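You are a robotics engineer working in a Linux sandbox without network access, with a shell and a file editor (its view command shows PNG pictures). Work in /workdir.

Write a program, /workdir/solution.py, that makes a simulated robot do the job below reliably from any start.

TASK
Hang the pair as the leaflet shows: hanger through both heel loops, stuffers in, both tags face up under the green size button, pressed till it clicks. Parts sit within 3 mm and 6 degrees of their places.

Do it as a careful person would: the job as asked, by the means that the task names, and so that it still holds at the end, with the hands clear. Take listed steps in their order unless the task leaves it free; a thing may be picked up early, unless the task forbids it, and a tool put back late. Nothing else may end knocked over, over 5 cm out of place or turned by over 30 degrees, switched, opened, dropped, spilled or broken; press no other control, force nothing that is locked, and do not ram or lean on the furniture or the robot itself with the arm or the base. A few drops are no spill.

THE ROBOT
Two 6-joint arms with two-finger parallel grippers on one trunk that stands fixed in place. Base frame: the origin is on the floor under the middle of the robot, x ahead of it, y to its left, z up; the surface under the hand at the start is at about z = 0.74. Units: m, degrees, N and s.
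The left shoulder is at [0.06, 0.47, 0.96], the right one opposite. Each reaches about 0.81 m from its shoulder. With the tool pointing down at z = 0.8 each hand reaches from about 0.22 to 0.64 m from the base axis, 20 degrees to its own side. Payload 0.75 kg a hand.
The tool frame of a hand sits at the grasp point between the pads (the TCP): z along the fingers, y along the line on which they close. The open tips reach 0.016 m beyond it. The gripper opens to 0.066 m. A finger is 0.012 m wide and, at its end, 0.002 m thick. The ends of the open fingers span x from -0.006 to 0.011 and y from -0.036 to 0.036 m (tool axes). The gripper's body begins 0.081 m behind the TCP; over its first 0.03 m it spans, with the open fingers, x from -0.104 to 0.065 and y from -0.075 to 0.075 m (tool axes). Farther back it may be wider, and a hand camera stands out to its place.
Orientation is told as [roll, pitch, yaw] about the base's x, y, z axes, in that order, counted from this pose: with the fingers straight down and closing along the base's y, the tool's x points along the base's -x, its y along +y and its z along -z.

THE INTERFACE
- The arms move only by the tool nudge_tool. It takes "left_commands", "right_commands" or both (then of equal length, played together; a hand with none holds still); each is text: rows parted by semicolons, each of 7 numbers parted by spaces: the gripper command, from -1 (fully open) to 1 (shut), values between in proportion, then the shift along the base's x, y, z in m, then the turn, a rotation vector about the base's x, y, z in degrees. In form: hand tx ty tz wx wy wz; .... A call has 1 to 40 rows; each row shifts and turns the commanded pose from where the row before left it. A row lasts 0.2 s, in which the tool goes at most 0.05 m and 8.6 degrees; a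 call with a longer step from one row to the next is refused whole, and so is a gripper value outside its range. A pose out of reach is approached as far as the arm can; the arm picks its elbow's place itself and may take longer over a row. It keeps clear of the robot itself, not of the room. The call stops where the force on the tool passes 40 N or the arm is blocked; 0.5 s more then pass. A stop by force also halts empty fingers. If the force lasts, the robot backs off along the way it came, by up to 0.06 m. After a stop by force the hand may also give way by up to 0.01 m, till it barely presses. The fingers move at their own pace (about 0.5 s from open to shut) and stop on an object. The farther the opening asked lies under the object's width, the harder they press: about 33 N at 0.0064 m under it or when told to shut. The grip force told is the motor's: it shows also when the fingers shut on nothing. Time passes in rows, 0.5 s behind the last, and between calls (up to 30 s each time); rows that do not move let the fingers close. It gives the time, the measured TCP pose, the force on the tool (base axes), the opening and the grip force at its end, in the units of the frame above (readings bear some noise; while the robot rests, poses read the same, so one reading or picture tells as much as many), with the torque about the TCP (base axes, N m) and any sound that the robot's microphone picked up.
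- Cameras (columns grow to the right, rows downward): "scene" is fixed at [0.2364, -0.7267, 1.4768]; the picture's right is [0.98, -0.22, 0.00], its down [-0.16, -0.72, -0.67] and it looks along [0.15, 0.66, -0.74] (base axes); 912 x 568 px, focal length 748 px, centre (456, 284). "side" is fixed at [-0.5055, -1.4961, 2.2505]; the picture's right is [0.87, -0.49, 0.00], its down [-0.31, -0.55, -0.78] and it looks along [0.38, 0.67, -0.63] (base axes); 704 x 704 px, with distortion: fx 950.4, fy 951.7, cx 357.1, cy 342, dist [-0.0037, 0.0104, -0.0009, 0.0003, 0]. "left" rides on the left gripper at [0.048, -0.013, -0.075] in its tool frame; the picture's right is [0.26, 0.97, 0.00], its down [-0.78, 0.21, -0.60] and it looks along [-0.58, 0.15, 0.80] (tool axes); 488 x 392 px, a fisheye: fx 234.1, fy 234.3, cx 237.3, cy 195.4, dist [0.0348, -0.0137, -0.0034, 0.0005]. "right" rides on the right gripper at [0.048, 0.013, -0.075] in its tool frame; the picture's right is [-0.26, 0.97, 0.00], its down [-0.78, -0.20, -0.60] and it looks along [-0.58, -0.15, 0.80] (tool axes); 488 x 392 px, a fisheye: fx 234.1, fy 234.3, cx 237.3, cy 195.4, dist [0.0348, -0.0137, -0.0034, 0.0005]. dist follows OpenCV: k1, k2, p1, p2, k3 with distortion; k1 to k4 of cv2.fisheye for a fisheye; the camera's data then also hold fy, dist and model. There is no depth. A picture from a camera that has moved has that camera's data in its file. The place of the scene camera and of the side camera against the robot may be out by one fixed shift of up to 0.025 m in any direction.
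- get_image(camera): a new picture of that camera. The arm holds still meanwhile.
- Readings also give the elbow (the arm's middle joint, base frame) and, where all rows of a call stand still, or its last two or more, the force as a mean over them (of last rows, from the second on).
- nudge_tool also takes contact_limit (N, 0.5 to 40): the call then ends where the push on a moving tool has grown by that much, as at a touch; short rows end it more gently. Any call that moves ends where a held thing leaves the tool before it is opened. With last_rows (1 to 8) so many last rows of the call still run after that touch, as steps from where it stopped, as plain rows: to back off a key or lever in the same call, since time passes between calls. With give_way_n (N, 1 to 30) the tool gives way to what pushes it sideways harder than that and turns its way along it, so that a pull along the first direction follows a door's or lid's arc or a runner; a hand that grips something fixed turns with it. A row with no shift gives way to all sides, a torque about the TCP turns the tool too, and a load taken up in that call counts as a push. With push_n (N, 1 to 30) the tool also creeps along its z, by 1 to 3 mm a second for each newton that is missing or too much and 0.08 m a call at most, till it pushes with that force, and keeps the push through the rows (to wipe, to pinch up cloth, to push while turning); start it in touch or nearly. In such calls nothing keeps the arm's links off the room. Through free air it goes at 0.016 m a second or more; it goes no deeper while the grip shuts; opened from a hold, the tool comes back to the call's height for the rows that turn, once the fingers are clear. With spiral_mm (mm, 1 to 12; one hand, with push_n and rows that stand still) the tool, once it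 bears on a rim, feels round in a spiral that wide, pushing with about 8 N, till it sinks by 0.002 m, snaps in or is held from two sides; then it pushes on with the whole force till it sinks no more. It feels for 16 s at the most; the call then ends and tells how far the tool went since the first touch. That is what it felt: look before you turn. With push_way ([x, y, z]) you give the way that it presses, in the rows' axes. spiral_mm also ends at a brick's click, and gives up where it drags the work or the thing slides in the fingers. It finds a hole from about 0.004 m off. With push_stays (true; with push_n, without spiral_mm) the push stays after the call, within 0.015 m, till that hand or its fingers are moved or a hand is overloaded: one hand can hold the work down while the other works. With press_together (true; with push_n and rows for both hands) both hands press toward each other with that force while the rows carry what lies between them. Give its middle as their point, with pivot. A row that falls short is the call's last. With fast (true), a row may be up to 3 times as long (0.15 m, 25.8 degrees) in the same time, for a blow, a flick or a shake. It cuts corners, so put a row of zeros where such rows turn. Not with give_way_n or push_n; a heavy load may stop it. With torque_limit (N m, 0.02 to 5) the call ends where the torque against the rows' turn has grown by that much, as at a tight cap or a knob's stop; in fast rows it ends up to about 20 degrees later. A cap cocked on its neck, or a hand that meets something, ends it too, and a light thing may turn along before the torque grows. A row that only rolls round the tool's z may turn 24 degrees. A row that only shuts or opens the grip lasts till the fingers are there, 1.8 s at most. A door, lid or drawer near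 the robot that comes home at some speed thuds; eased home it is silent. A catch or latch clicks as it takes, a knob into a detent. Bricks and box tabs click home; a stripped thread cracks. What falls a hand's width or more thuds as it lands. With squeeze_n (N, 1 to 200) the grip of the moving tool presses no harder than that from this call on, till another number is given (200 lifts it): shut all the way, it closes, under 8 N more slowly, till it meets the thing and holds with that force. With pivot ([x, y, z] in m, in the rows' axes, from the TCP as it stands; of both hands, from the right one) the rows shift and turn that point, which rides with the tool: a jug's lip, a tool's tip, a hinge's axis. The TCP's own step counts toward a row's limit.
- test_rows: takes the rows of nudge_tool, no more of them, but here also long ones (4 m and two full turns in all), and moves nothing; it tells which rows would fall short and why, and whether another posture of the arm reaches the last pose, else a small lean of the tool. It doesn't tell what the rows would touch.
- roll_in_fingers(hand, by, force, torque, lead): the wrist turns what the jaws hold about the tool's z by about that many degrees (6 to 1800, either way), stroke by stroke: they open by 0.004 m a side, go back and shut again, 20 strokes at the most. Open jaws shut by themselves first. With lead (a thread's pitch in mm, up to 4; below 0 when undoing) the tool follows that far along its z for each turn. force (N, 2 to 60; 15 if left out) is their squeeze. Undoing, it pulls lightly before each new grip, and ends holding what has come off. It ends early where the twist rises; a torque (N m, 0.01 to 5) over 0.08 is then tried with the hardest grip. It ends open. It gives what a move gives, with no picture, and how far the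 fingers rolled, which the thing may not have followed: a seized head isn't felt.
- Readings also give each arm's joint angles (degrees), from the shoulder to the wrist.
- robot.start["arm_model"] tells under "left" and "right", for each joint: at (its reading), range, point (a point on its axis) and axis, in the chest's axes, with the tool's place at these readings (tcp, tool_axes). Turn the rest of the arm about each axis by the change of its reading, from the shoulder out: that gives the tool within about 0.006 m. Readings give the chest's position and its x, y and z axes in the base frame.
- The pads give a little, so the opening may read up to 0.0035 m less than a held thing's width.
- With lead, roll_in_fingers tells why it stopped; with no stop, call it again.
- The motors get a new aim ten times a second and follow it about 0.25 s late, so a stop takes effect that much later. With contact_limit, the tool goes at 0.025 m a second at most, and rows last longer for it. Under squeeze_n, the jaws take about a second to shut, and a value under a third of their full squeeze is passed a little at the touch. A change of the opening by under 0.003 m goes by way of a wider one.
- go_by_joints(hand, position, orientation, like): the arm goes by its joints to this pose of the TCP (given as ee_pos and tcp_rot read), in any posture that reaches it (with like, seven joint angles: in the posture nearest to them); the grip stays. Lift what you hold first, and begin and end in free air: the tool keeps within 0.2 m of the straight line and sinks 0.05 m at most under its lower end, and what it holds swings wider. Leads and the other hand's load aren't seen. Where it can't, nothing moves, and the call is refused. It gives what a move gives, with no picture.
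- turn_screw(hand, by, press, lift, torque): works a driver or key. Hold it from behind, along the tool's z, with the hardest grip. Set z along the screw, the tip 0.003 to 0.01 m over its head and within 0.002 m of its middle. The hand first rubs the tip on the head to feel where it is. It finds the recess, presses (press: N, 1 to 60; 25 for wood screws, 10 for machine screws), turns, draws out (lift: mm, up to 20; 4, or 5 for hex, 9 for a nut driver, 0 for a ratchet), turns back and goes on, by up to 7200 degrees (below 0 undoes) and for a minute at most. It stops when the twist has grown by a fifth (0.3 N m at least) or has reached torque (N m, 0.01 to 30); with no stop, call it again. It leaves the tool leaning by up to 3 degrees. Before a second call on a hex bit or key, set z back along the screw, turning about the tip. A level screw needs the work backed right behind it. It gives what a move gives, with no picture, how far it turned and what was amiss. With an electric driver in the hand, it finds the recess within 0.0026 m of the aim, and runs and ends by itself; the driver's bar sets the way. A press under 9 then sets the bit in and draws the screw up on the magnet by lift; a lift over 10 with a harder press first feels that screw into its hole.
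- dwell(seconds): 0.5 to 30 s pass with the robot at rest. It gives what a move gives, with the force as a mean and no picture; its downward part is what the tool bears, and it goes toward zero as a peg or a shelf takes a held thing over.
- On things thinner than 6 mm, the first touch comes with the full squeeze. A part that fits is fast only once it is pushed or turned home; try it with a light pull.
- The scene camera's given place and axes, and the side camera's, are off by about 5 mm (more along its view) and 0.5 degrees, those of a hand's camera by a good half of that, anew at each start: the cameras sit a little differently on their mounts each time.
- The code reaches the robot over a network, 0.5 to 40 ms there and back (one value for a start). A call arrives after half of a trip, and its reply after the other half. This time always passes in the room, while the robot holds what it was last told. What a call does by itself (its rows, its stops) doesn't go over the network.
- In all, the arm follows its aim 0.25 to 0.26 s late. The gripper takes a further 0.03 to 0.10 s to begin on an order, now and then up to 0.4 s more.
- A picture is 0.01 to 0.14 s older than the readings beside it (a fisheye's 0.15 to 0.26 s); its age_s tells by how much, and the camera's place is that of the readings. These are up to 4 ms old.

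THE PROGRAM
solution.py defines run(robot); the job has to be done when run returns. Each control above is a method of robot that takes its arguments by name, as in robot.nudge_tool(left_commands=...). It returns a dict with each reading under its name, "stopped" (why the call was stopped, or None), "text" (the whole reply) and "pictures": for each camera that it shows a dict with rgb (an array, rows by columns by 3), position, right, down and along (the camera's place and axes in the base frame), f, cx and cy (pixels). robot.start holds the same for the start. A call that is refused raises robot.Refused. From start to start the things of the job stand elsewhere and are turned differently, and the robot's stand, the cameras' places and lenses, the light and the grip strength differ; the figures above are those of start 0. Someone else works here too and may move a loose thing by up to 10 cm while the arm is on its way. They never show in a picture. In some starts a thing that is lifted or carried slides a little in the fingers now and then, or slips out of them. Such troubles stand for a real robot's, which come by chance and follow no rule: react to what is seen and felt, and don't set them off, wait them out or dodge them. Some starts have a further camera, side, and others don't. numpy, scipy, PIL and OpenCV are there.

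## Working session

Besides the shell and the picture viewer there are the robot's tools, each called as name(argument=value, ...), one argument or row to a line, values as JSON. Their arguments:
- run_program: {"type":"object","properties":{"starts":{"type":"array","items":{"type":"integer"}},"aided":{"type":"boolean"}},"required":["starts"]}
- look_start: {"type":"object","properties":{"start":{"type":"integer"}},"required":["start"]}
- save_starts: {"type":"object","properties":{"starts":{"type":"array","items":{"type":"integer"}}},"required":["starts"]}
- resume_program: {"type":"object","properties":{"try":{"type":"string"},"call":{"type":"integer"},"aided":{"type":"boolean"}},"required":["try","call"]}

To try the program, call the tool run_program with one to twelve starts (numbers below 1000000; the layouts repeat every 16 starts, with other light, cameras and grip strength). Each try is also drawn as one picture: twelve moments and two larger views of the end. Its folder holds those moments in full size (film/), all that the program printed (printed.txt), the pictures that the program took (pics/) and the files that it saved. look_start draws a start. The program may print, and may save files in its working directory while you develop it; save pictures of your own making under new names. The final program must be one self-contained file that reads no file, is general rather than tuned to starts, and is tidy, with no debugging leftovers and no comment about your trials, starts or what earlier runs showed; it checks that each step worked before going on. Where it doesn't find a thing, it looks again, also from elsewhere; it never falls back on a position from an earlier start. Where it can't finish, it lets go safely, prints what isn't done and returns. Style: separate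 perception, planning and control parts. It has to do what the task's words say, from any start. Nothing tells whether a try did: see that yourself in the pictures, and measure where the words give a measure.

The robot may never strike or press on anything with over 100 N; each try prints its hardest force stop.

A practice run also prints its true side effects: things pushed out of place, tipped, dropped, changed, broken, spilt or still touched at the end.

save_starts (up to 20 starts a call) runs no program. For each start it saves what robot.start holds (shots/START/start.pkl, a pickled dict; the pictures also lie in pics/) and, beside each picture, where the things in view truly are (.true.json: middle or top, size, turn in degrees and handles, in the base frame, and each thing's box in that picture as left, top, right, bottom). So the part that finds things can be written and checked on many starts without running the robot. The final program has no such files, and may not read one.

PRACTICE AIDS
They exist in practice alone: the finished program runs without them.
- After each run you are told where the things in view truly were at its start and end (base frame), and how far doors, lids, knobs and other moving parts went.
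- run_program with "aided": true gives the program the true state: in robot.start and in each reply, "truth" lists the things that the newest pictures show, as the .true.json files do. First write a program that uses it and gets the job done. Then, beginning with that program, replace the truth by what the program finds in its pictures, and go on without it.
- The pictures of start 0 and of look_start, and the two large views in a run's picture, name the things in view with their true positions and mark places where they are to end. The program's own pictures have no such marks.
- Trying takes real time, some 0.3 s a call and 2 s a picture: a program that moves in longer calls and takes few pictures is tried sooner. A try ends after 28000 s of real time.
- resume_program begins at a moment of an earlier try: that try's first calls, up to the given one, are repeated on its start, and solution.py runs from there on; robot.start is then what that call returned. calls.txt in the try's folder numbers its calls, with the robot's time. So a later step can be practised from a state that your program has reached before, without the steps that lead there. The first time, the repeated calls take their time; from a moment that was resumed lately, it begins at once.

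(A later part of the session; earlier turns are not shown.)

```bash
cd /workdir; wc -l src/*; cat src/00_head* src/10_arm* src/20_mesh* src/25_parts*
```

```text
   126 src/00_head.py
    89 src/10_arm.py
   130 src/20_mesh.py
   178 src/25_parts.py
   323 src/30_camera.py
   183 src/40_belief.py
   115 src/45_detect.py
   219 src/50_eyes.py
   467 src/60_plan.py
   179 src/70_control.py
   310 src/80_job.py
  2319 total
"""Hang a pair of trainers on a studded hanger, as the leaflet shows.

The file has four parts: models (arm, parts), perception (edge fitting into one Gaussian
estimate of arms, cameras and things), planning (grasps, relays, paths) and control (moves,
visual servoing, the steps of the job).  Lengths are in metres and angles in radians, except
in the shapes of the parts (millimetres) and where a name or comment says degrees.
"""
import os

os.environ.setdefault("OMP_NUM_THREADS", "1")
os.environ.setdefault("OPENBLAS_NUM_THREADS", "1")

import collections
import itertools
import math
from dataclasses import dataclass, field

import cv2
import numpy as np
from scipy.spatial.transform import Rotation

MM = 0.001
DEG = math.pi / 180
TABLE_Z = 0.74
HANDS = ("left", "right")
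UP = np.array([0.0, 0.0, 1.0])


# ======================================================================================
# Geometry
# ======================================================================================

def rot(vector):
    """Rotation matrix of a rotation vector."""
    return cv2.Rodrigues(np.asarray(vector, float))[0]


def rotvec(matrix):
    return Rotation.from_matrix(matrix).as_rotvec()


def rot_x(a):
    c, s = math.cos(a), math.sin(a)
    return np.array([[1, 0, 0], [0, c, -s], [0, s, c]])


def rot_y(a):
    c, s = math.cos(a), math.sin(a)
    return np.array([[c, 0, s], [0, 1, 0], [-s, 0, c]])


def rot_z(a):
    c, s = math.cos(a), math.sin(a)
    return np.array([[c, -s, 0], [s, c, 0], [0, 0, 1]])


def frame(position=(0, 0, 0), rotation=None):
    pose = np.eye(4)
    pose[:3, 3] = position
    if rotation is not None:
        pose[:3, :3] = rotation
    return pose


def flat(x, y, z=0.0, yaw=0.0):
    """A level pose."""
    return frame((x, y, z), rot_z(yaw))


def inverse(pose):
    return frame(-pose[:3, :3].T @ pose[:3, 3], pose[:3, :3].T)


def apply(pose, points):
    return np.asarray(points) @ pose[:3, :3].T + pose[:3, 3]


def shifted(pose, shift):
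    return frame(pose[:3, 3] + shift, pose[:3, :3])


def raised(pose, height):
    return shifted(pose, UP * height)


def twisted(pose, twist):
    """The pose shifted by twist[:3] and turned about its own origin by twist[3:]."""
    return frame(pose[:3, 3] + twist[:3], rot(twist[3:]) @ pose[:3, :3])


def twist_between(start, end):
    return np.r_[end[:3, 3] - start[:3, 3], rotvec(end[:3, :3] @ start[:3, :3].T)]


def yaw_of(pose):
    return math.atan2(pose[1, 0], pose[0, 0])


def tilt_of(pose):
    return math.acos(min(1.0, max(-1.0, pose[2, 2])))


def wrap(angle, period=2 * math.pi):
    return (angle + period / 2) % period - period / 2


def unit(vectors):
    return vectors / (np.linalg.norm(vectors, axis=-1, keepdims=True) + 1e-12)


def skew(v):
    return np.array([[0, -v[2], v[1]], [v[2], 0, -v[0]], [-v[1], v[0], 0]])


def lever(offset):
    """Maps a twist about one point to the same motion told about a point `offset` away."""
    matrix = np.eye(6)
    matrix[:3, 3:] = -skew(offset)
    return matrix


def orthonormal(matrix):
    u, _, vt = np.linalg.svd(matrix)
    return u @ vt


# ======================================================================================
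# Models: the arms
# ======================================================================================

SHOULDER = np.array([0.06, 0.47, 0.96])
UPPER_ARM = np.array([0.06, 0.0, 0.3])
FOREARM = 0.3
LONGEST_SPAN = 0.6045
HAND_LENGTH = 0.1997
FULL_GAP = 0.066
FINGERTIP = np.array([3.6, 0.0, 15.0]) * MM
TOOL_DOWN = np.diag([-1.0, 1.0, -1.0])

# Joint ranges that the plans keep to.  The elbow's lower end keeps the arm short of full stretch.
JOINT_LOW = np.array([-135, -100, 30, -110, 12, -171]) * DEG
JOINT_HIGH = np.array([135, 66, 170, 110, 122, 171]) * DEG


class Linkage:
    """Kinematics of one arm: waist, shoulder, elbow, forearm roll, wrist bend, wrist roll."""

    def __init__(self, hand):
        self.side = 1 if hand == "left" else -1
        self.shoulder = SHOULDER * (1, self.side, 1)

    def chain(self, joints):
        """The elbow, the wrist, the joint axes and the tool's pose."""
        waist = rot_z(joints[0])
        upper = waist @ rot_y(joints[1])
        fore = upper @ rot_y(joints[2]) @ rot_z(joints[3])
        tool = fore @ rot_y(joints[4]) @ rot_z(joints[5])
        elbow = self.shoulder + upper @ UPPER_ARM
        wrist = elbow + FOREARM * fore[:, 2]
        axes = np.array([UP, waist[:, 1], waist[:, 1], fore[:, 2], fore[:, 1], tool[:, 2]])
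        return elbow, wrist, axes, frame(wrist + HAND_LENGTH * tool[:, 2], tool)

    def forward(self, joints):
        return self.chain(joints)[3]

    def jacobian(self, joints):
        elbow, wrist, axes, tool = self.chain(joints)
        arms = tool[:3, 3] - np.array([self.shoulder, self.shoulder, elbow, wrist, wrist, wrist])
        return np.c_[np.cross(axes, arms), axes].T

    def weight_torques(self, joints):
        """About the torques that the arm's own weight puts on its joints."""
        elbow, wrist, axes, tool = self.chain(joints)
        pivots = np.array([self.shoulder, self.shoulder, elbow, wrist, wrist, wrist])
        links = [(7.8, (self.shoulder + elbow) / 2, 2), (7.4, (elbow + wrist) / 2, 3), (9.8, wrist + 0.07 * tool[:3, 2], 6)]
        return sum(np.sum(np.cross(centre - pivots, -weight * UP) * axes, axis=1) * (np.arange(6) < borne_by)
                   for weight, centre, borne_by in links)

    def solve(self, poses):
        """Joint angles for one tool pose or an array of them; stretched toward it if out of reach."""
        wrist = poses[..., :3, 3] - HAND_LENGTH * poses[..., :3, 2] - self.shoulder
        upper, crank = np.linalg.norm(UPPER_ARM), math.atan2(UPPER_ARM[0], UPPER_ARM[2])
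        span = np.clip(np.linalg.norm(wrist, axis=-1), 0.02, LONGEST_SPAN)
        waist = np.arctan2(wrist[..., 1], wrist[..., 0])
        elbow = np.arccos((span ** 2 - upper ** 2 - FOREARM ** 2) / (2 * upper * FOREARM)) + crank
        shoulder = (np.arctan2(np.hypot(wrist[..., 0], wrist[..., 1]), wrist[..., 2]) - crank
                    - np.arccos((span ** 2 + upper ** 2 - FOREARM ** 2) / (2 * upper * span)))
        cw, sw = np.cos(waist)[..., None], np.sin(waist)[..., None]
        cf, sf = np.cos(shoulder + elbow)[..., None], np.sin(shoulder + elbow)[..., None]
        out = cw * poses[..., 0, :3] + sw * poses[..., 1, :3]
        y = cw * poses[..., 1, :3] - sw * poses[..., 0, :3]
        x, z = cf * out - sf * poses[..., 2, :3], sf * out + cf * poses[..., 2, :3]
        return np.stack([waist, shoulder, elbow, np.arctan2(y[..., 2], x[..., 2]),
                         np.arccos(np.clip(z[..., 2], -1, 1)), np.arctan2(z[..., 1], -z[..., 0])], -1)


def joint_room(joints):
    """The least angle by which the joints lie inside their ranges."""
    return np.minimum(joints - JOINT_LOW, JOINT_HIGH - joints).min(axis=-1)


def read_pose(reply, hand):
    turn = Rotation.from_euler("xyz", reply[hand + "_tcp_rot"], degrees=True).as_matrix()
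    return frame(reply[hand + "_ee_pos"], turn @ TOOL_DOWN)


def camera_mount(hand):
    """Nominal pose of a hand's camera in the tool frame."""
    side = 1 if hand == "left" else -1
    axes = np.array([[0.2559 * side, -0.7756, -0.5771],
                     [0.9667, 0.2053 * side, 0.1527 * side],
                     [0.0, -0.5970, 0.8023]])
    return frame((0.048, -0.0125 * side, -0.075), orthonormal(axes))


# ======================================================================================
# Models: meshes
# ======================================================================================

# Colours of the materials; they are used relative to each other, so a colour cast does no harm.
PALETTE = {
    "table": (74, 107, 92), "white": (221, 215, 207), "metal": (169, 166, 172),
    "blue": (35, 60, 90), "black": (47, 46, 47), "wood": (144, 110, 77),
    "kraft": (207, 168, 114), "print": (105, 83, 70), "cloth": (155, 177, 199),
    "purple": (136, 120, 176), "lining": (52, 45, 81), "sole": (147, 144, 151),
    "pulp": (135, 127, 114), "green": (32, 87, 44), "lit green": (79, 154, 94),
    "yellow": (198, 170, 52), "red": (181, 59, 59), "steel": (144, 140, 144), "unknown": (0, 0, 0),
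}
MATERIAL = {name: index for index, name in enumerate(PALETTE)}


class Mesh:
    """Triangles with materials, joined from lofts given in millimetres."""

    def __init__(self, lofts):
        starts = np.cumsum([0] + [len(v) for v, _, _ in lofts])
        self.vertices = np.vstack([v for v, _, _ in lofts]) * MM
        self.faces = np.vstack([f + s for (_, f, _), s in zip(lofts, starts)])
        self.materials = np.concatenate([m for _, _, m in lofts])
        a, b, c = self.vertices[self.faces].transpose(1, 0, 2)
        self.normals = unit(np.cross(b - a, c - a))
        self.offsets = np.sum(self.normals * a, axis=1)
        pairs = np.sort(self.faces[:, [0, 1, 1, 2, 2, 0]].reshape(-1, 2), axis=1)
        order = np.lexsort(pairs.T)
        self.edges = pairs[order[::2]]
        self.edge_faces = order.reshape(-1, 2) // 3
        one, other = self.edge_faces.T
        crease = np.sum(self.normals[one] * self.normals[other], axis=1) < 0.5
        self.marked = crease | (self.materials[one] != self.materials[other])
        self.centre = (self.vertices.min(0) + self.vertices.max(0)) / 2
        self.radius = np.linalg.norm(self.vertices - self.centre, axis=1).max()

    def placed(self, pose):
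        """The mesh at a pose, as a loft for joining it to others."""
        return apply(pose, self.vertices) / MM, self.faces, self.materials

    def surface(self, spacing):
        """Points all over the surface, about one in each cube of that side."""
        corners = self.vertices[self.faces]
        longest = np.linalg.norm(corners - np.roll(corners, 1, axis=1), axis=2).max(axis=1)
        steps = np.ceil(1.5 * longest / spacing).astype(int)
        clouds = []
        for count in np.unique(steps):
            a, b = np.triu_indices(count + 1)
            shares = np.c_[a, b - a, count - b] / count
            clouds.append((shares @ corners[steps == count]).reshape(-1, 3))
        points = np.vstack(clouds)
        points = points[np.argsort(-np.linalg.norm(points - self.centre, axis=1))]
        cubes = np.floor(points / spacing).astype(np.int64) @ (1, 1 << 16, 1 << 32)
        return points[np.unique(cubes, return_index=True)[1]]


def loft(rings, material, capped=True):
    """Closed surface through rings of points.  The material is one name, or one entry for
    each of first cap, bands and last cap: a name, or a list of names round the ring.  Without
    caps the last ring joins the first."""
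    rings = np.asarray(rings, float)
    count, size = rings.shape[:2]
    vertices = rings.reshape(-1, 3)
    here, ahead = np.arange(size), (np.arange(size) + 1) % size
    strips = []
    for k in range(count - 1 if capped else count):
        low, high = k * size, (k + 1) % count * size
        strips.append(np.r_[np.c_[low + here, low + ahead, high + ahead],
                            np.c_[low + here, high + ahead, high + here]])
    if capped:
        vertices = np.vstack([vertices, rings[0].mean(0), rings[-1].mean(0)])
        hub, last = np.full(size, count * size), (count - 1) * size
        strips = [np.c_[hub, ahead, here]] + strips + [np.c_[hub + 1, last + here, last + ahead]]
    names = [material] * len(strips) if isinstance(material, str) else material
    materials = [np.resize([MATERIAL[m] for m in np.atleast_1d(name)], len(strip))
                 for name, strip in zip(names, strips)]
    faces = np.vstack(strips)
    if np.linalg.det(vertices[faces]).sum() < 0:
        faces = faces[:, ::-1]
    return vertices, faces, np.concatenate(materials)


def level(outline, z):
    outline = np.asarray(outline, float)
    return np.c_[outline, np.full(len(outline), z)]


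def prism(outline, bottom, top, material):
    return loft([level(outline, bottom), level(outline, top)], material)


def pierced(outline, hole, bottom, top, material):
    """A plate with a hole; the two outlines have their points in matching order."""
    rings = [level(hole, bottom), level(outline, bottom), level(outline, top), level(hole, top)]
    return loft(rings, material, capped=False)


def box(x0, x1, y0, y1, bottom, top, material):
    return prism([(x0, y0), (x1, y0), (x1, y1), (x0, y1)], bottom, top, material)


def oval(x, y, half_x, half_y=None, power=2.0, size=16):
    angles = (np.arange(size) + 0.5) * 2 * math.pi / size
    round_ = np.c_[np.cos(angles), np.sin(angles)]
    shape = np.sign(round_) * np.abs(round_) ** (2 / power)
    outward = 2 / (1 + math.cos(math.pi / size))
    return shape * (half_x, half_y or half_x) * outward + (x, y)


def turned(x, y, profile, material, size=16):
    """Body of revolution from (radius, height) pairs."""
    return loft([level(oval(x, y, radius, size=size), z) for radius, z in profile], material)


def tube(path, radius, material, across=UP, size=8):
    path = np.asarray(path, float)
    along = unit(np.gradient(path, axis=0))
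    side = unit(np.cross(along, across))
    section = oval(0, 0, radius, size=size)
    rings = (path[:, None] + section[:, :1] * side[:, None]
             + section[:, 1:] * np.cross(along, side)[:, None])
    return loft(rings, material)


def mirrored(half):
    """A whole outline from its half on the side of positive y."""
    return list(half) + [(x, -y) for x, y in reversed(half)]


# ======================================================================================
# Models: the parts (millimetres)
# ======================================================================================

def finger_mesh(side, material, grow=0.0):
    """One finger in the tool frame, with its tip at y = 0."""
    sections = [(15.0, -1.4, 8.7, 0.0, 1.4), (-38.3, -20.7, 19.2, 5.4, 24.8),
                (-46.1, -23.5, 26.2, 6.2, 26.3), (-50.2, -25.0, 27.5, 6.6, 26.3),
                (-58.6, -28.1, 24.0, 7.4, 26.3)]
    rings = [level([(back - grow, side * (inner - grow)), (front + grow, side * (inner - grow)),
                    (front + grow, side * (outer + grow)), (back - grow, side * (outer + grow))], z)
             for z, back, front, inner, outer in sections]
    rings[0][:, 2] += grow
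    return Mesh([loft(rings, material), box(-24, 26, side * 3, side * 26, -90, -53, "unknown")])


def hand_mesh():
    """The gripper's body, camera and wrist in the tool frame."""
    return Mesh([box(-104, 40, -75, 75, -125, -81, "unknown"),
                 box(30, 66, -35, 35, -110, -73, "unknown"),
                 box(-45, 45, -40, 40, -235, -125, "unknown")])


def jig_mesh():
    """Origin on the table under the middle of the pins, x toward the shoes."""
    base = [(-92, -60), (-2.4, -60), (-2.4, 60), (-92, 60)]
    lofts = [loft([level(base, 0), level(base, 5.3)], ["unknown", "table", "metal"]),
             box(-71.6, -12.6, -19.4, 19.4, 5.3, 62, "blue"),
             box(-82, 6.7, -24, 24, 62, 70, "white")]
    for side in (-1, 1):
        lofts += [box(-41, -15.3, side * 24.2, side * 50, 62, 74, "white"),
                  turned(0, side * 13, [(2.6, 70.01), (2.6, 78), (1.2, 81)], "steel", 10)]
    return Mesh(lofts)


def hanger_mesh():
    """Origin under the plate between its holes, x toward the bar."""
    plate = np.array([(17, 0), (17, 13), (17, 22.1), (8, 22.1), (3, 22.1), (-6, 22.1), (-9.3, 17.4),
                      (-12.7, 12.8), (-16, 8.1), (-16, 0), (-3.5, 0), (3.5, 0)])
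    hole = np.roll(oval(0, 13, 3.15, size=12), 1, axis=0)
    hook = [(-56 - 13 * math.sin(a), 13 * math.cos(a) - 13) for a in np.linspace(0, math.pi, 9)]
    lofts = [prism(mirrored([(-16, 8.1), (-38, 8.1), (-44, 2.5)]), 0, 4, "black"),
             tube([(18, -60, 2), (18, 60, 2)], 1.9, "black"),
             tube(level([(-43, 0)] + hook + [(-50.2, -26)], 2), 1.9, "black", size=6),
             turned(-28.1, 0, [(3.4, 4), (3.4, 14.4), (2.4, 17)], "black", 10)]
    for side in (-1, 1):
        lofts += [pierced(plate * (1, side), hole * (1, side), 0, 4, "black"),
                  turned(18, side * 60, [(1.9, 0.7), (1.9, 6.2)], "black", 8)]
    return Mesh(lofts)


def tag_mesh(material):
    """Origin under the hole, the tail toward -x."""
    outline = mirrored([(9.2, 4), (9.2, 17.8), (7, 20), (0, 20), (-12, 20), (-46.7, 20), (-48.9, 17.8)])
    lofts = [pierced(outline, oval(0, 0, 4.3, size=14), 0, 1, material)]
    if material == "kraft":
        lofts.append(prism(oval(-24.8, 0, 13.3, size=20), 1, 1.05, "print"))
    else:
        lofts.append(box(-31, -21, -13.5, 13.5, 1, 1.05, "steel"))
    return Mesh(lofts)


def rest_mesh():
    """The board with the pedestals of the tags and the hanger."""
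    return Mesh([box(-39.8, 39.8, -130, 130, 0, 7.7, "wood"), box(-20, 20, -45, -25, 7.7, 22, "wood"),
                 box(-20, 20, -110, -90, 7.7, 22, "wood"), box(-36, 30, 57, 73, 7.7, 22, "wood")])


def button_mesh(side, top):
    return Mesh([turned(0, 0, [(9.3, 0), (9.3, 15.4), (8.5, 16)], [side, side, top, top])])


def stuffer_mesh():
    """Origin under the middle, x along the longer width."""
    profile = [(3.5, 0), (0, 4.2), (0, 57), (1.3, 61.3), (4.9, 64)]
    return Mesh([loft([level(oval(0, 0, 19.8 - inset, 15.4 - inset, 2.38, 20), z)
                       for inset, z in profile], "pulp")])


# The left shoe's skin: rings from the sole up over the collar and down to the insole.  A row
# holds a ring's Fourier terms: x in cos 0..3, sin 1..2; y in sin 1..4, cos 0..2; z in cos 0..4.
SHOE_X = [(88.5, 83.1, 1.4, -1.5, -0.5, -0.3), (86.7, 84.0, 1.7, 1.0, -1.3, -0.1),
          (88.3, 82.4, -0.2, 0.3, -0.6, 0.1), (86.2, 77.9, -0.3, 2.1, -1.1, 0.3),
          (69.3, 67.1, 2.4, -1.7, -0.5, 0.3), (57.2, 48.0, -1.1, 0.6, 0.4, -0.1),
          (47.2, 38.0, 0.6, -2.0, 0.0, -0.4), (44.4, 37.1, -0.8, -1.6, -0.9, -0.3),
          (42.7, 34.4, 0.8, -1.1, 0.2, -0.2), (44.9, 30.0, 2.3, 0.9, 0.1, 0.3),
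          (48.0, 31.5, 0.0, -1.5, 0.0, 0.0)]
SHOE_Y = [(32.7, 6.1, 5.7, -1.6, -1.0, 0.7, 0.8), (38.3, 2.5, 7.1, -1.7, 0.2, -0.4, -1.2),
          (36.1, 2.0, 6.6, -2.2, 0.3, -0.6, -1.1), (34.9, 1.1, 5.0, -2.9, 0.0, -0.3, -1.6),
          (34.1, 3.5, 5.7, 1.0, 0.3, 0.2, -1.1), (29.8, 2.1, 7.9, 0.8, 0.1, -0.1, -0.2),
          (28.1, -0.7, 0.8, -0.6, 0.2, 0.2, 0.2), (28.5, 0.5, 1.1, 0.2, -0.1, 0.3, -0.1),
          (23.3, 1.4, 1.1, 0.2, -0.1, -0.2, 0.3), (21.2, 0.9, 2.2, 0.4, -0.3, 0.0, -0.2),
          (21.6, 0.0, 2.4, 0.0, 0.0, 0.0, 0.0)]
SHOE_Z = [(3.2, 4.6, 1.6, 0.2, 0.2), (5.7, 2.3, 2.9, 1.8, 1.0), (19.5, -2.5, 3.1, 1.2, 0.1),
          (30.2, -3.0, 7.8, -2.8, -2.7), (39.4, 2.1, 3.7, 0.0, 0.4), (60.8, -1.6, -2.0, -2.4, 0.8),
          (66.6, 5.0, 7.2, -1.3, -2.0), (68.5, 6.9, 9.5, 1.0, -1.7), (73.7, 3.7, 7.1, 1.4, -1.3),
          (69.6, 4.3, 8.1, 0.9, -0.7), (20.0, 0.0, 0.0, 0.0, 0.0)]
SHOE_LOOP = [(4.9, 43.6), (4.1, 60.6), (-3.5, 67.6), (-6.4, 70.4), (-7.1, 77.0), (-2.6, 82.2),
             (3.4, 81.6), (6.6, 77.4), (7.7, 69.6), (8.4, 58.1)]
SHOE_STRAP = [(93.0, -30.5, 35.2), (92.6, -30.6, 60.3), (93.7, -18.1, 73.2), (96.6, 0.9, 75.1),
              (94.2, 20.6, 71.5), (91.6, 32.2, 59.2), (91.9, 34.9, 37.1)]


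def shoe_mesh(side):
    """Origin on the table under the heel loop, x toward the toe; side is 1 for the left shoe."""
    size = 28
    angles = np.outer(np.arange(5), np.arange(size)) * 2 * math.pi / size
    cos, sin = np.cos(angles), np.sin(angles)
    rings = np.stack([SHOE_X @ np.r_[cos[:4], sin[1:3]], side * (SHOE_Y @ np.r_[sin[1:], cos[:3]]),
                      SHOE_Z @ cos], axis=-1)

    def heel(width, rear, front, border=1):
        return [rear if k < width else "unknown" if k < width + border else front
                for k in np.abs(np.arange(size) + 0.5 - size / 2)]

    collar = heel(10, "purple", "cloth")
    skin = loft(rings, ["unknown", "sole", "sole", heel(4, "purple", "cloth", 3), "cloth", "cloth", "cloth",
                        collar, collar, collar, heel(10, "lining", "unknown"), "lining"])
    path = np.array(SHOE_LOOP)
    out = unit(np.gradient(path, axis=0)) @ [[0, 0.5], [-0.5, 0]]
    loop = loft([[(a[0], -4.8, a[1]), (a[0], 4.8, a[1]), (b[0], 4.8, b[1]), (b[0], -4.8, b[1])]
                 for a, b in zip(path + out, path - out)], "cloth")
    path = np.array(SHOE_STRAP) * (1, side, 1)
    out = unit((path - (0, 0, 30)) * (0, 1, 1))
    half = 9 * ((1, 0, 0) - 0.38 * out * np.maximum(out[:, 2:], 0.3))
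    strap = loft(np.stack([path - half, path + half, path + half - 5 * out, path - half - 5 * out], 1), "cloth")
    return Mesh([skin, loop, strap])


@dataclass(eq=False)
class Kind:
    """A sort of thing: its shape, the materials to look for, the turn after which it looks the
    same, and how far the shape may be off the real one."""
    name: str
    mesh: Mesh
    colours: tuple
    period: float = 2 * math.pi
    roughness: float = 0.25 * MM
    skin: np.ndarray = field(init=False)
    hull: np.ndarray = field(init=False)

    def __post_init__(self):
        self.skin = self.mesh.surface(1.5 * MM)
        self.hull = self.mesh.surface(max(4 * MM, self.mesh.radius / 12))


ROUND = 1e-6
JIG = Kind("jig", jig_mesh(), ("blue", "white", "metal"), roughness=0.35 * MM)
REST = Kind("rest", rest_mesh(), ("wood", "kraft"), roughness=0.5 * MM)
HANGER = Kind("hanger", hanger_mesh(), ("black",))
KRAFT_TAG = Kind("kraft tag", tag_mesh("kraft"), ("kraft",))
BARCODE_TAG = Kind("barcode tag", tag_mesh("white"), ("white",))
LEFT_SHOE = Kind("left shoe", shoe_mesh(1), ("cloth", "purple", "lining"), roughness=0.5 * MM)
RIGHT_SHOE = Kind("right shoe", shoe_mesh(-1), ("cloth", "purple", "lining"), roughness=0.5 * MM)
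STUFFER = Kind("stuffer", stuffer_mesh(), ("pulp",), period=math.pi)
BUTTON = Kind("green button", button_mesh("green", "lit green"), ("green", "lit green"), period=ROUND)
OTHER_BUTTONS = [Kind(colour + " button", button_mesh(colour, colour), (colour,), period=ROUND)
                 for colour in ("yellow", "red")]
SHOES, TAGS = (LEFT_SHOE, RIGHT_SHOE), (KRAFT_TAG, BARCODE_TAG)

FINGERS = [finger_mesh(side, "black") for side in (-1, 1)]
FINGER_MASKS = [finger_mesh(side, "unknown", grow=0.5) for side in (-1, 1)]
HAND = hand_mesh()

# The robot's own deck, which overhangs the table.
DECK_EDGE, DECK_TOP = 0.18, 0.835
DECK = Mesh([box(-200, DECK_EDGE / MM, -600, 600, 785, DECK_TOP / MM, "unknown")])


def place(x, y, z, yaw=0):
    """A level pose given in millimetres and degrees."""
    return flat(x * MM, y * MM, z * MM, yaw * DEG)


# Where the rest offers its parts.
ON_REST = {HANGER: place(17.1, 65, 22), KRAFT_TAG: place(20, -35.3, 22), BARCODE_TAG: place(20, -100.3, 22)}
```

```bash
cd /workdir; cat src/30_camera* src/40_belief*
```

```text
# ======================================================================================
# Perception: pictures and the edges of models in them
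# ======================================================================================

def shade_features(rgb):
    """Log brightness (weighted down, as shading changes it) and two log colour ratios."""
    logs = np.log(np.asarray(rgb, np.float32) + 14)
    return logs @ np.float32([[0.13, 0.71, -0.41], [0.19, -0.71, -0.41], [0.07, 0.0, 0.82]])


PALETTE_FEATURES = shade_features(list(PALETTE.values()))


class Picture:
    """An image with its lens model; points are given in the camera's frame."""

    def __init__(self, data):
        self.rgb = np.ascontiguousarray(data["rgb"])
        self.smooth = cv2.GaussianBlur(self.rgb.astype(np.float32), (0, 0), 0.6)
        self.features = shade_features(self.smooth)
        self.coarse_features = cv2.pyrDown(self.features)
        self.height, self.width = self.rgb.shape[:2]
        self.focal = np.array([data["f"], data.get("fy", data["f"])])
        self.centre = np.array([data["cx"], data["cy"]])
        self.fisheye = data.get("model") == "fisheye"
        self.dist = np.array(data.get("dist", np.zeros(5)), float)
        axes = np.array([data["right"], data["down"], data["along"]], float).T
        self.told_pose = frame(data["position"], orthonormal(axes))

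    def _bend(self, angle):
        k, square = self.dist, angle * angle
        return 1 + square * (k[0] + square * (k[1] + square * (k[2] + square * k[3])))

    def _distort(self, plane):
        (x, y), k = plane.T, self.dist
        square = x * x + y * y
        gain = 1 + square * (k[0] + square * (k[1] + square * k[4]))
        return np.c_[x * gain + 2 * k[2] * x * y + k[3] * (square + 2 * x * x),
                     y * gain + k[2] * (square + 2 * y * y) + 2 * k[3] * x * y]

    def project(self, points):
        if self.fisheye:
            radius = np.hypot(points[:, 0], points[:, 1]) + 1e-12
            angle = np.minimum(np.arctan2(radius, points[:, 2]), 1.5)
            plane = points[:, :2] * (angle * self._bend(angle) / radius)[:, None]
        else:
            plane = points[:, :2] / np.maximum(points[:, 2:], 1e-3)
            plane = self._distort(np.clip(plane, -1.5, 1.5))
        return plane * self.focal + self.centre

    def rays(self, pixels):
        bent = (np.asarray(pixels, float) - self.centre) / self.focal
        if self.fisheye:
            radius = np.hypot(bent[:, 0], bent[:, 1]) + 1e-12
            angle = radius
            for _ in range(4):
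                angle = radius / self._bend(angle)
            return np.c_[bent * (np.sin(angle) / radius)[:, None], np.cos(angle)]
        plane = bent
        for _ in range(3):
            plane = plane + bent - self._distort(plane)
        return unit(np.c_[plane, np.ones(len(plane))])

    def shows(self, pixels, margin=4):
        inside = np.all((pixels > margin) & (pixels < (self.width - margin, self.height - margin)), 1)
        if self.fisheye:
            inside &= np.linalg.norm(pixels - self.centre, axis=1) < 1.03 * self.focal[0] - margin
        return inside

    def colours(self, pixels):
        """Colours at a 2-D array of pixel places."""
        return cv2.remap(self.smooth, np.float32(pixels), None, cv2.INTER_LINEAR,
                         borderMode=cv2.BORDER_REPLICATE)


def cast(rays, bodies, ground):
    """Depth and material that rays from the camera meet.  Bodies are (mesh, pose) in the
    camera's frame, ground is the pose of the table's plane."""
    slope = rays @ ground[:3, 2]
    depth = np.where(slope < -0.05, (ground[:3, 3] @ ground[:3, 2]) / np.minimum(slope, -0.05), 9.0)
    material = np.where(depth < 9.0, MATERIAL["table"], MATERIAL["unknown"])
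    for mesh, pose in bodies:
        centre = apply(pose, mesh.centre)
        near = np.flatnonzero(centre @ centre - np.maximum(rays @ centre, 0) ** 2 < mesh.radius ** 2)
        eye = inverse(pose)[:3, 3]
        heights = mesh.normals @ eye - mesh.offsets
        front = np.flatnonzero(heights > 1e-7)
        if not len(near) or not len(front):
            continue
        corners = (mesh.vertices - eye)[mesh.faces[front]]
        walls = np.float32(unit(np.cross(np.roll(corners, -1, axis=1), corners)).transpose(1, 2, 0))
        for chunk in np.array_split(near, 1 + len(near) * len(front) // 60000):
            local = np.float32(rays[chunk] @ pose[:3, :3])
            inside = np.minimum(np.minimum(local @ walls[0], local @ walls[1]), local @ walls[2])
            ray, face = np.divmod(np.flatnonzero(inside > -1e-7), len(front))
            face = front[face]
            reach = heights[face] / np.maximum(-np.sum(local[ray] * mesh.normals[face], 1), 1e-9)
            order = np.argsort(-reach)
            ray, face, reach = chunk[ray[order]], face[order], reach[order]
            closer = reach < depth[ray]
            depth[ray[closer]] = reach[closer]
            material[ray[closer]] = mesh.materials[face[closer]]
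    return depth, material


class Outline:
    """Points along the edges of one body that should show as a change of material."""

    def __init__(self, picture, body, bodies, ground, spacing=2.0, most=260):
        mesh, pose = body
        front = mesh.normals @ inverse(pose)[:3, 3] > mesh.offsets
        one, other = front[mesh.edge_faces.T]
        edges = mesh.edges[(one != other) | (mesh.marked & one)]
        ends = apply(pose, mesh.vertices)[edges]
        lengths = np.linalg.norm(np.diff(unit(ends), axis=1)[:, 0], axis=1) * picture.focal[0]
        run = np.cumsum(lengths)
        marks = np.arange(0.3, run[-1], max(spacing, run[-1] / (4 * most)))
        index = np.searchsorted(run, marks)
        share = (1 - (run[index] - marks) / lengths[index])[:, None]
        points = ends[index, 0] * (1 - share) + ends[index, 1] * share
        pixels = picture.project(points)
        keep = np.flatnonzero(picture.shows(pixels))
        along = unit(ends[index, 1] - ends[index, 0])
        normals = unit(picture.project(points + 1e-4 * along) - pixels) @ [[0, 1], [-1, 0]]
        depth, _ = cast(unit(points[keep]), bodies, ground)
        keep = keep[depth > np.linalg.norm(points[keep], axis=1) - 0.7 * MM]
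        sides = np.vstack([pixels[keep] - 1.3 * normals[keep], pixels[keep] + 1.3 * normals[keep]])
        pairs = cast(picture.rays(sides), bodies, ground)[1].reshape(2, -1).T
        useful = np.flatnonzero((pairs[:, 0] != pairs[:, 1]) & np.all(pairs != MATERIAL["unknown"], 1))
        if len(useful) > most:
            useful = useful[np.linspace(0, len(useful) - 1, most).astype(int)]
        keep = keep[useful]
        self.picture, self.pairs = picture, pairs[useful]
        self.points = apply(inverse(pose), points[keep])
        self.pixels, self.normals = pixels[keep], normals[keep]
        self.offsets = self.strengths = None

    def __len__(self):
        return len(self.points)

    def scan(self, reach):
        """Finds, across each edge, how well every place matches the expected contrast."""
        steps = np.arange(-reach - 2, reach + 3)
        lines = self.pixels[:, None] + steps[:, None] * self.normals[:, None]
        along = 0.8 * (self.normals @ [[0, 1], [-1, 0]])[:, None]
        colours = (self.picture.colours(lines - along) + self.picture.colours(lines + along)) / 2
        features = shade_features(colours)
        change = features[:, 2:] - features[:, :-2]
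        expected = PALETTE_FEATURES[self.pairs[:, 1]] - PALETTE_FEATURES[self.pairs[:, 0]]
        size = np.linalg.norm(expected, axis=1)[:, None]
        match = np.maximum(np.sum(change * unit(expected)[:, None], axis=2), 0)
        agreement = match / (np.linalg.norm(change, axis=2) + 1e-6)
        quality = (agreement ** 2 * np.tanh(match / (0.03 + 0.25 * size)))[:, 1:-1]
        slope = np.linalg.norm(colours[:, 2:] - colours[:, :-2], axis=2)
        before, peak, after = slope[:, :-2], slope[:, 1:-1], slope[:, 2:]
        crest = (peak >= before) & (peak > after)
        self.offsets = steps[2:-2] + np.where(
            crest, 0.5 * (after - before) / np.maximum(2 * peak - before - after, 1e-6), 0)
        self.strengths = quality * crest
        return self

    def moved(self, pose):
        """How far each point has gone across its edge with the body at this pose."""
        return np.sum((self.picture.project(apply(pose, self.points)) - self.pixels) * self.normals, 1)

    def matches(self, pose, width):
        """Misfit in pixels of each point to its likeliest edge, and the weight of that."""
        gaps = self.offsets - self.moved(pose)[:, None]
        weights = self.strengths * np.exp(-0.5 * (gaps / width) ** 2)
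        best = np.argmax(weights, axis=1)[:, None]
        return np.take_along_axis(gaps, best, 1)[:, 0], np.take_along_axis(weights, best, 1)[:, 0]

    def gradient(self, pose):
        """Pixels across each edge for a twist of the body in its own frame."""
        points = apply(pose, self.points)
        base = self.picture.project(points)
        across = np.array([np.sum((self.picture.project(points + 1e-5 * axis) - base) * self.normals, 1)
                           for axis in pose[:3, :3].T]).T / 1e-5
        return np.c_[across, np.cross(self.points, across)]

    def shift_scores(self, reach, coarse=1):
        """Mean edge match of the outline for every shift up to reach steps of coarse pixels."""
        features = self.picture.coarse_features if coarse > 1 else self.picture.features
        size = (2 * reach + 1, 2 * reach + 1)
        total = np.zeros(size, np.float32)
        chosen = np.linspace(0, len(self) - 1, min(len(self), 110)).astype(int)
        for pixel, normal, pair in zip(self.pixels[chosen] / coarse, self.normals[chosen], self.pairs[chosen]):
            a, b = (cv2.getRectSubPix(features, size, tuple(map(float, pixel + s * normal)))
                    for s in (-1.3, 1.3))
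            expected = PALETTE_FEATURES[pair[1]] - PALETTE_FEATURES[pair[0]]
            contrast = math.sqrt(expected @ expected)
            change = b - a
            match = np.maximum(change.reshape(-1, 3) @ (expected / contrast), 0).reshape(size)
            agreement = match * match / (np.einsum("ijk,ijk->ij", change, change) + 1e-9)
            total += agreement * np.tanh(match / (0.04 + 0.3 * contrast))
        return total / len(chosen)


GOOD_MATCH, SURE_MATCH = 0.27, 0.45


@dataclass
class View:
    """A picture and what is expected in it, in the camera's frame."""
    picture: Picture
    ground: np.ndarray
    bodies: list

    def outline(self, mesh, pose):
        return Outline(self.picture, (mesh, pose), self.bodies + [(mesh, pose)], self.ground)


class EdgeFit:
    """The pose of a mesh that best matches a picture, given the covariance `spread` of a guess.

    `information` and `pull` are the picture's evidence on the twist from the guess, `score` is
    the mean match of the `count` visible edge points, `surprise` the twist's squared distance."""

    FEWEST = 14

    def __init__(self, view, mesh, guess, spread, roughness, start=np.zeros(6)):
        self.view, self.mesh, self.guess, self.spread = view, mesh, guess, spread
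        self.twist, self.score, self.surprise = start, 0.0, 0.0
        self.information, self.pull = np.zeros((6, 6)), np.zeros(6)
        self.pixel = np.linalg.norm(apply(guess, mesh.centre)) / view.picture.focal[0]
        self.slack = roughness / self.pixel
        self.outline = view.outline(mesh, self.pose)
        self.width, self.other_starts = 1.0, []

    @property
    def pose(self):
        return self.guess @ frame(self.twist[:3], rot(self.twist[3:]))

    @property
    def count(self):
        return len(self.outline)

    @property
    def merit(self):
        """The score, less what few points may score by chance."""
        return self.score - 0.6 / math.sqrt(self.count + 1)

    def _blurs(self, spread):
        """The main twists of a covariance, and how many pixels the edges move with each."""
        values, vectors = np.linalg.eigh(spread)
        root = vectors * np.sqrt(np.maximum(values, 0))
        _, pixels, ways = np.linalg.svd(self.outline.gradient(self.pose) @ root, full_matrices=False)
        return ways @ root.T, pixels / math.sqrt(self.count)

    def search(self):
        """Slides the outline over the picture to where it matches best, and notes from where
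        else to start for the twists that no sliding makes up for."""
        if self.count < self.FEWEST:
            return self
        self.width = np.linalg.norm(self._blurs(self.spread)[1])
        if self.width < 1.5:
            return self
        middle = self.outline.points.mean(axis=0)
        pixels = self.view.picture.project(apply(self.pose, middle + 1e-5 * np.eye(4, 3, -1)))
        slope = (pixels[1:] - pixels[0]).T / 1e-5 @ lever(middle)[:3]
        scatter = slope @ self.spread @ slope.T + np.eye(2)
        gain = self.spread @ slope.T @ np.linalg.inv(scatter)
        twists, blurs = self._blurs(self.spread - gain @ slope @ self.spread)
        self.width = np.linalg.norm(blurs)
        self.other_starts = [times * twist for times in (1.2, -1.2, 2.4, -2.4)
                             for twist, blur in zip(twists[:2], blurs) if abs(times) * blur > 3.5]
        reach = 3 * math.sqrt(np.linalg.eigvalsh(scatter)[1])
        coarse = 2 if reach > 14 and self.mesh.radius / self.pixel > 28 else 1
        reach = int(min(reach / coarse + 1, 45))
        scores = cv2.GaussianBlur(self.outline.shift_scores(reach, coarse), (0, 0),
                                  float(np.clip(0.4 * self.width / coarse, 0.5, 2.0)))
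        shifts = coarse * (np.argwhere(np.ones_like(scores))[:, ::-1] - reach)
        merit = scores.ravel() * np.exp(-0.02 * np.sum((shifts @ np.linalg.inv(scatter)) * shifts, axis=1))
        self.twist, self.score = self.twist + gain @ shifts[np.argmax(merit)], merit.max()
        return self

    def refine(self):
        """Draws the edges onto those of the picture, with an ever narrower window."""
        narrowest = max(1.0, self.slack)
        width = float(np.clip(1.3 * self.width, 1.6 * narrowest, 8.0))
        while self.count >= self.FEWEST:
            if np.abs(self.outline.moved(self.pose)).mean() > 1.5:
                self.outline = self.view.outline(self.mesh, self.pose)
                if self.count < self.FEWEST:
                    break
            self.outline.scan(int(2 * width + 3))
            for _ in range(2):
                self._step(width)
            if width == narrowest:
                self.score = self.outline.matches(self.pose, width)[1].mean()
                self.surprise = self.twist @ np.linalg.solve(self.spread, self.twist)
                return self
            width = max(narrowest, width / 1.5)
        self.score = 0.0
        return self

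    def _step(self, width):
        """One Gauss-Newton step.  Each kind of edge may be biased, as blur and glare shift it."""
        gaps, weights = self.outline.matches(self.pose, width)
        gradient = self.outline.gradient(self.pose)
        low, high = self.outline.pairs.T
        kinds = np.minimum(low, high) * len(MATERIAL) + np.maximum(low, high)
        biases = (kinds[:, None] == np.unique(kinds)) * np.sign(high - low)[:, None]
        columns = np.c_[gradient, biases * math.hypot(0.25, 0.5 * self.slack)]
        weighted = columns.T * (weights / (0.8 * width) ** 2)
        normal, pull = weighted @ columns, weighted @ (gaps + gradient @ self.twist)
        hidden = normal[:6, 6:] @ np.linalg.inv(normal[6:, 6:] + np.eye(len(pull) - 6))
        self.information = normal[:6, :6] - hidden @ normal[6:, :6]
        self.pull = pull[:6] - hidden @ pull[6:]
        self.twist = self.spread @ np.linalg.solve(np.eye(6) + self.information @ self.spread, self.pull)


def best_fit(view, mesh, guess, spread, roughness):
    """Fits from further starts until one fit is sure."""
    best = EdgeFit(view, mesh, guess, spread, roughness).search().refine()
    for start in list(best.other_starts):
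        if best.merit > SURE_MATCH:
            break
        fit = EdgeFit(view, mesh, guess, spread, roughness, start).search().refine()
        best = max(best, fit, key=lambda one: one.merit - 0.003 * one.surprise)
    return best


# ======================================================================================
# Perception: one Gaussian estimate of arms, cameras and things
# ======================================================================================

def sigmas(shift, turn):
    """Six standard deviations from millimetres and degrees, each one number or three."""
    return np.r_[np.broadcast_to(shift, 3) * MM, np.broadcast_to(turn, 3) * DEG]


def carry(pose):
    """Maps the twist of a frame, in its own axes, to that of a frame fixed to it at this pose."""
    return np.kron(np.eye(2), pose[:3, :3].T) @ lever(pose[:3, 3])


def spread_about(pivot, sigma):
    """The covariance of a frame's twist, from deviations about a pivot pose given in that frame."""
    matrix = carry(inverse(pivot))
    return matrix @ np.diag(np.square(sigma)) @ matrix.T


class Belief:
    """An error-state Kalman filter over frames; each frame owns six of its slots."""

    def __init__(self):
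        self.frames = []
        self.covariance = np.zeros((0, 0))

    def add(self, item, sigma):
        size = len(self.covariance)
        self.covariance = np.pad(self.covariance, (0, 6))
        self.covariance[size:, size:] = np.diag(np.square(sigma))
        self.frames.append(item)
        return slice(size, size + 6)

    def spread(self, rows):
        return rows @ self.covariance @ rows.T

    def observe(self, rows, information, pull, noise):
        """Takes in evidence on the twist rows @ error, which is itself off by the noise."""
        cross = self.covariance @ rows.T
        gain = cross @ np.linalg.inv(np.eye(len(rows)) + information @ (rows @ cross + noise))
        self.covariance = self.covariance - gain @ information @ cross.T
        self.covariance = (self.covariance + self.covariance.T) / 2
        error = gain @ pull
        for item in self.frames:
            item.correct(error[item.slots])

    def fade(self, slots, keep, sigma):
        """Scales what is known of some slots by keep and adds fresh noise."""
        keep = np.broadcast_to(keep, 6)
        self.covariance[slots] *= keep[:, None]
        self.covariance[:, slots] *= keep
        self.covariance[slots, slots] += np.diag(np.square(sigma))


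class Frame:
    """A pose relative to a parent (None for the room), with its error in its own axes."""

    def __init__(self, belief, local, sigma, parent=None):
        self.belief, self.local, self.parent = belief, local, parent
        self.slots = belief.add(self, sigma)

    @property
    def pose(self):
        return self.local if self.parent is None else self.parent.pose @ self.local

    def correct(self, error):
        self.local = self.local @ frame(error[:3], rot(error[3:]))

    def rows(self):
        """The frame's twist for each slot of the belief."""
        rows = np.zeros((6, len(self.belief.covariance)))
        rows[:, self.slots] = np.eye(6)
        return rows if self.parent is None else rows + carry(self.local) @ self.parent.rows()

    def rows_from(self, other):
        """The same for its twist against another frame."""
        if other is None:
            return self.rows()
        return self.rows() - carry(inverse(other.pose) @ self.pose) @ other.rows()

    def loosen(self, spread):
        self.belief.covariance[self.slots, self.slots] += spread

    def reset(self, local, sigma, parent=None):
        self.local, self.parent = local, parent
        self.belief.fade(self.slots, 0.0, sigma)

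    def attach(self, parent):
        """From now on the frame moves with this parent."""
        change = np.eye(len(self.belief.covariance))
        change[self.slots] = self.rows_from(parent)
        self.belief.covariance = self.belief.spread(change)
        self.local = self.pose if parent is None else inverse(parent.pose) @ self.pose
        self.parent = parent


class Joints(Frame):
    """The tool's pose by the joint readings and the estimated offsets of the joints."""

    def __init__(self, belief, linkage, readings):
        super().__init__(belief, None, np.array([1.0, 1.2, 1.5, 3.0, 3.0, 3.0]) * DEG)
        self.linkage, self.readings, self.offsets = linkage, readings, np.zeros(6)

    @property
    def pose(self):
        return self.linkage.forward(self.readings + self.offsets)

    def correct(self, error):
        self.offsets = self.offsets + error

    def rows(self):
        rows = np.zeros((6, len(self.belief.covariance)))
        rows[:, self.slots] = (np.kron(np.eye(2), self.pose[:3, :3].T)
                               @ self.linkage.jacobian(self.readings + self.offsets))
        return rows


class Tool(Frame):
    """A hand's true pose: that of its joints, and a small error that changes with the posture."""

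    SIGMA = sigmas(1.6, 0.45)

    def __init__(self, belief, hand, reply):
        self.hand, self.linkage = hand, Linkage(hand)
        self.joints = Joints(belief, self.linkage, self.linkage.solve(read_pose(reply, hand)))
        super().__init__(belief, np.eye(4), self.SIGMA, self.joints)
        self.gap = reply[hand + "_finger_gap"]
        self.camera = Frame(belief, camera_mount(hand), sigmas(3.0, 0.25), self)
        self.finger_fits = 0

    def read(self, pose):
        """Takes a new reading of the tool's pose."""
        readings = self.linkage.solve(pose)
        keep = math.exp(-np.linalg.norm(readings - self.joints.readings) / (60 * DEG))
        self.joints.readings = readings
        self.local = frame(keep * self.local[:3, 3], rot(keep * rotvec(self.local[:3, :3])))
        self.belief.fade(self.slots, keep, self.SIGMA * math.sqrt(1 - keep * keep))

    def readings_for(self, poses):
        """What the joints will read when the tool truly is at these poses."""
        return self.linkage.solve(poses @ inverse(self.local)) - self.joints.offsets

    def pose_at(self, readings):
        return self.linkage.forward(readings + self.joints.offsets) @ self.local

    def fingers(self, meshes):
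        """The fingers as bodies in the tool frame."""
        return [(mesh, frame((0, side * self.gap / 2, 0))) for mesh, side in zip(meshes, (-1, 1))]


class Thing(Frame):
    """A part in the room.  It is `found` while the pictures bear its pose out."""

    def __init__(self, belief, kind):
        super().__init__(belief, np.eye(4), np.zeros(6))
        self.kind, self.found, self.leftness = kind, False, 0.0

    @property
    def name(self):
        return self.kind.name

    @property
    def held(self):
        return isinstance(self.parent, Tool)

    @property
    def middle(self):
        return apply(self.pose, self.kind.mesh.centre)

    def leeway(self):
        """The covariance of what may happen to it between two looks: a slide or a push."""
        if self.held:
            return spread_about(inverse(self.local) @ frame(FINGERTIP), sigmas((3, 0.8, 3), (2, 5, 2)))
        return spread_about(frame(self.kind.mesh.centre), sigmas((5, 5, 0.5), (0.8, 0.8, 6)))

    def stand(self, parent, height, sigma):
        """The thing now lies level at this height over its parent (or the floor)."""
        self.attach(parent)
        self.local = flat(*self.local[:2, 3], height, yaw_of(self.local))
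        self.belief.fade(self.slots, [1, 1, 0, 0, 0, 1], sigma)
```

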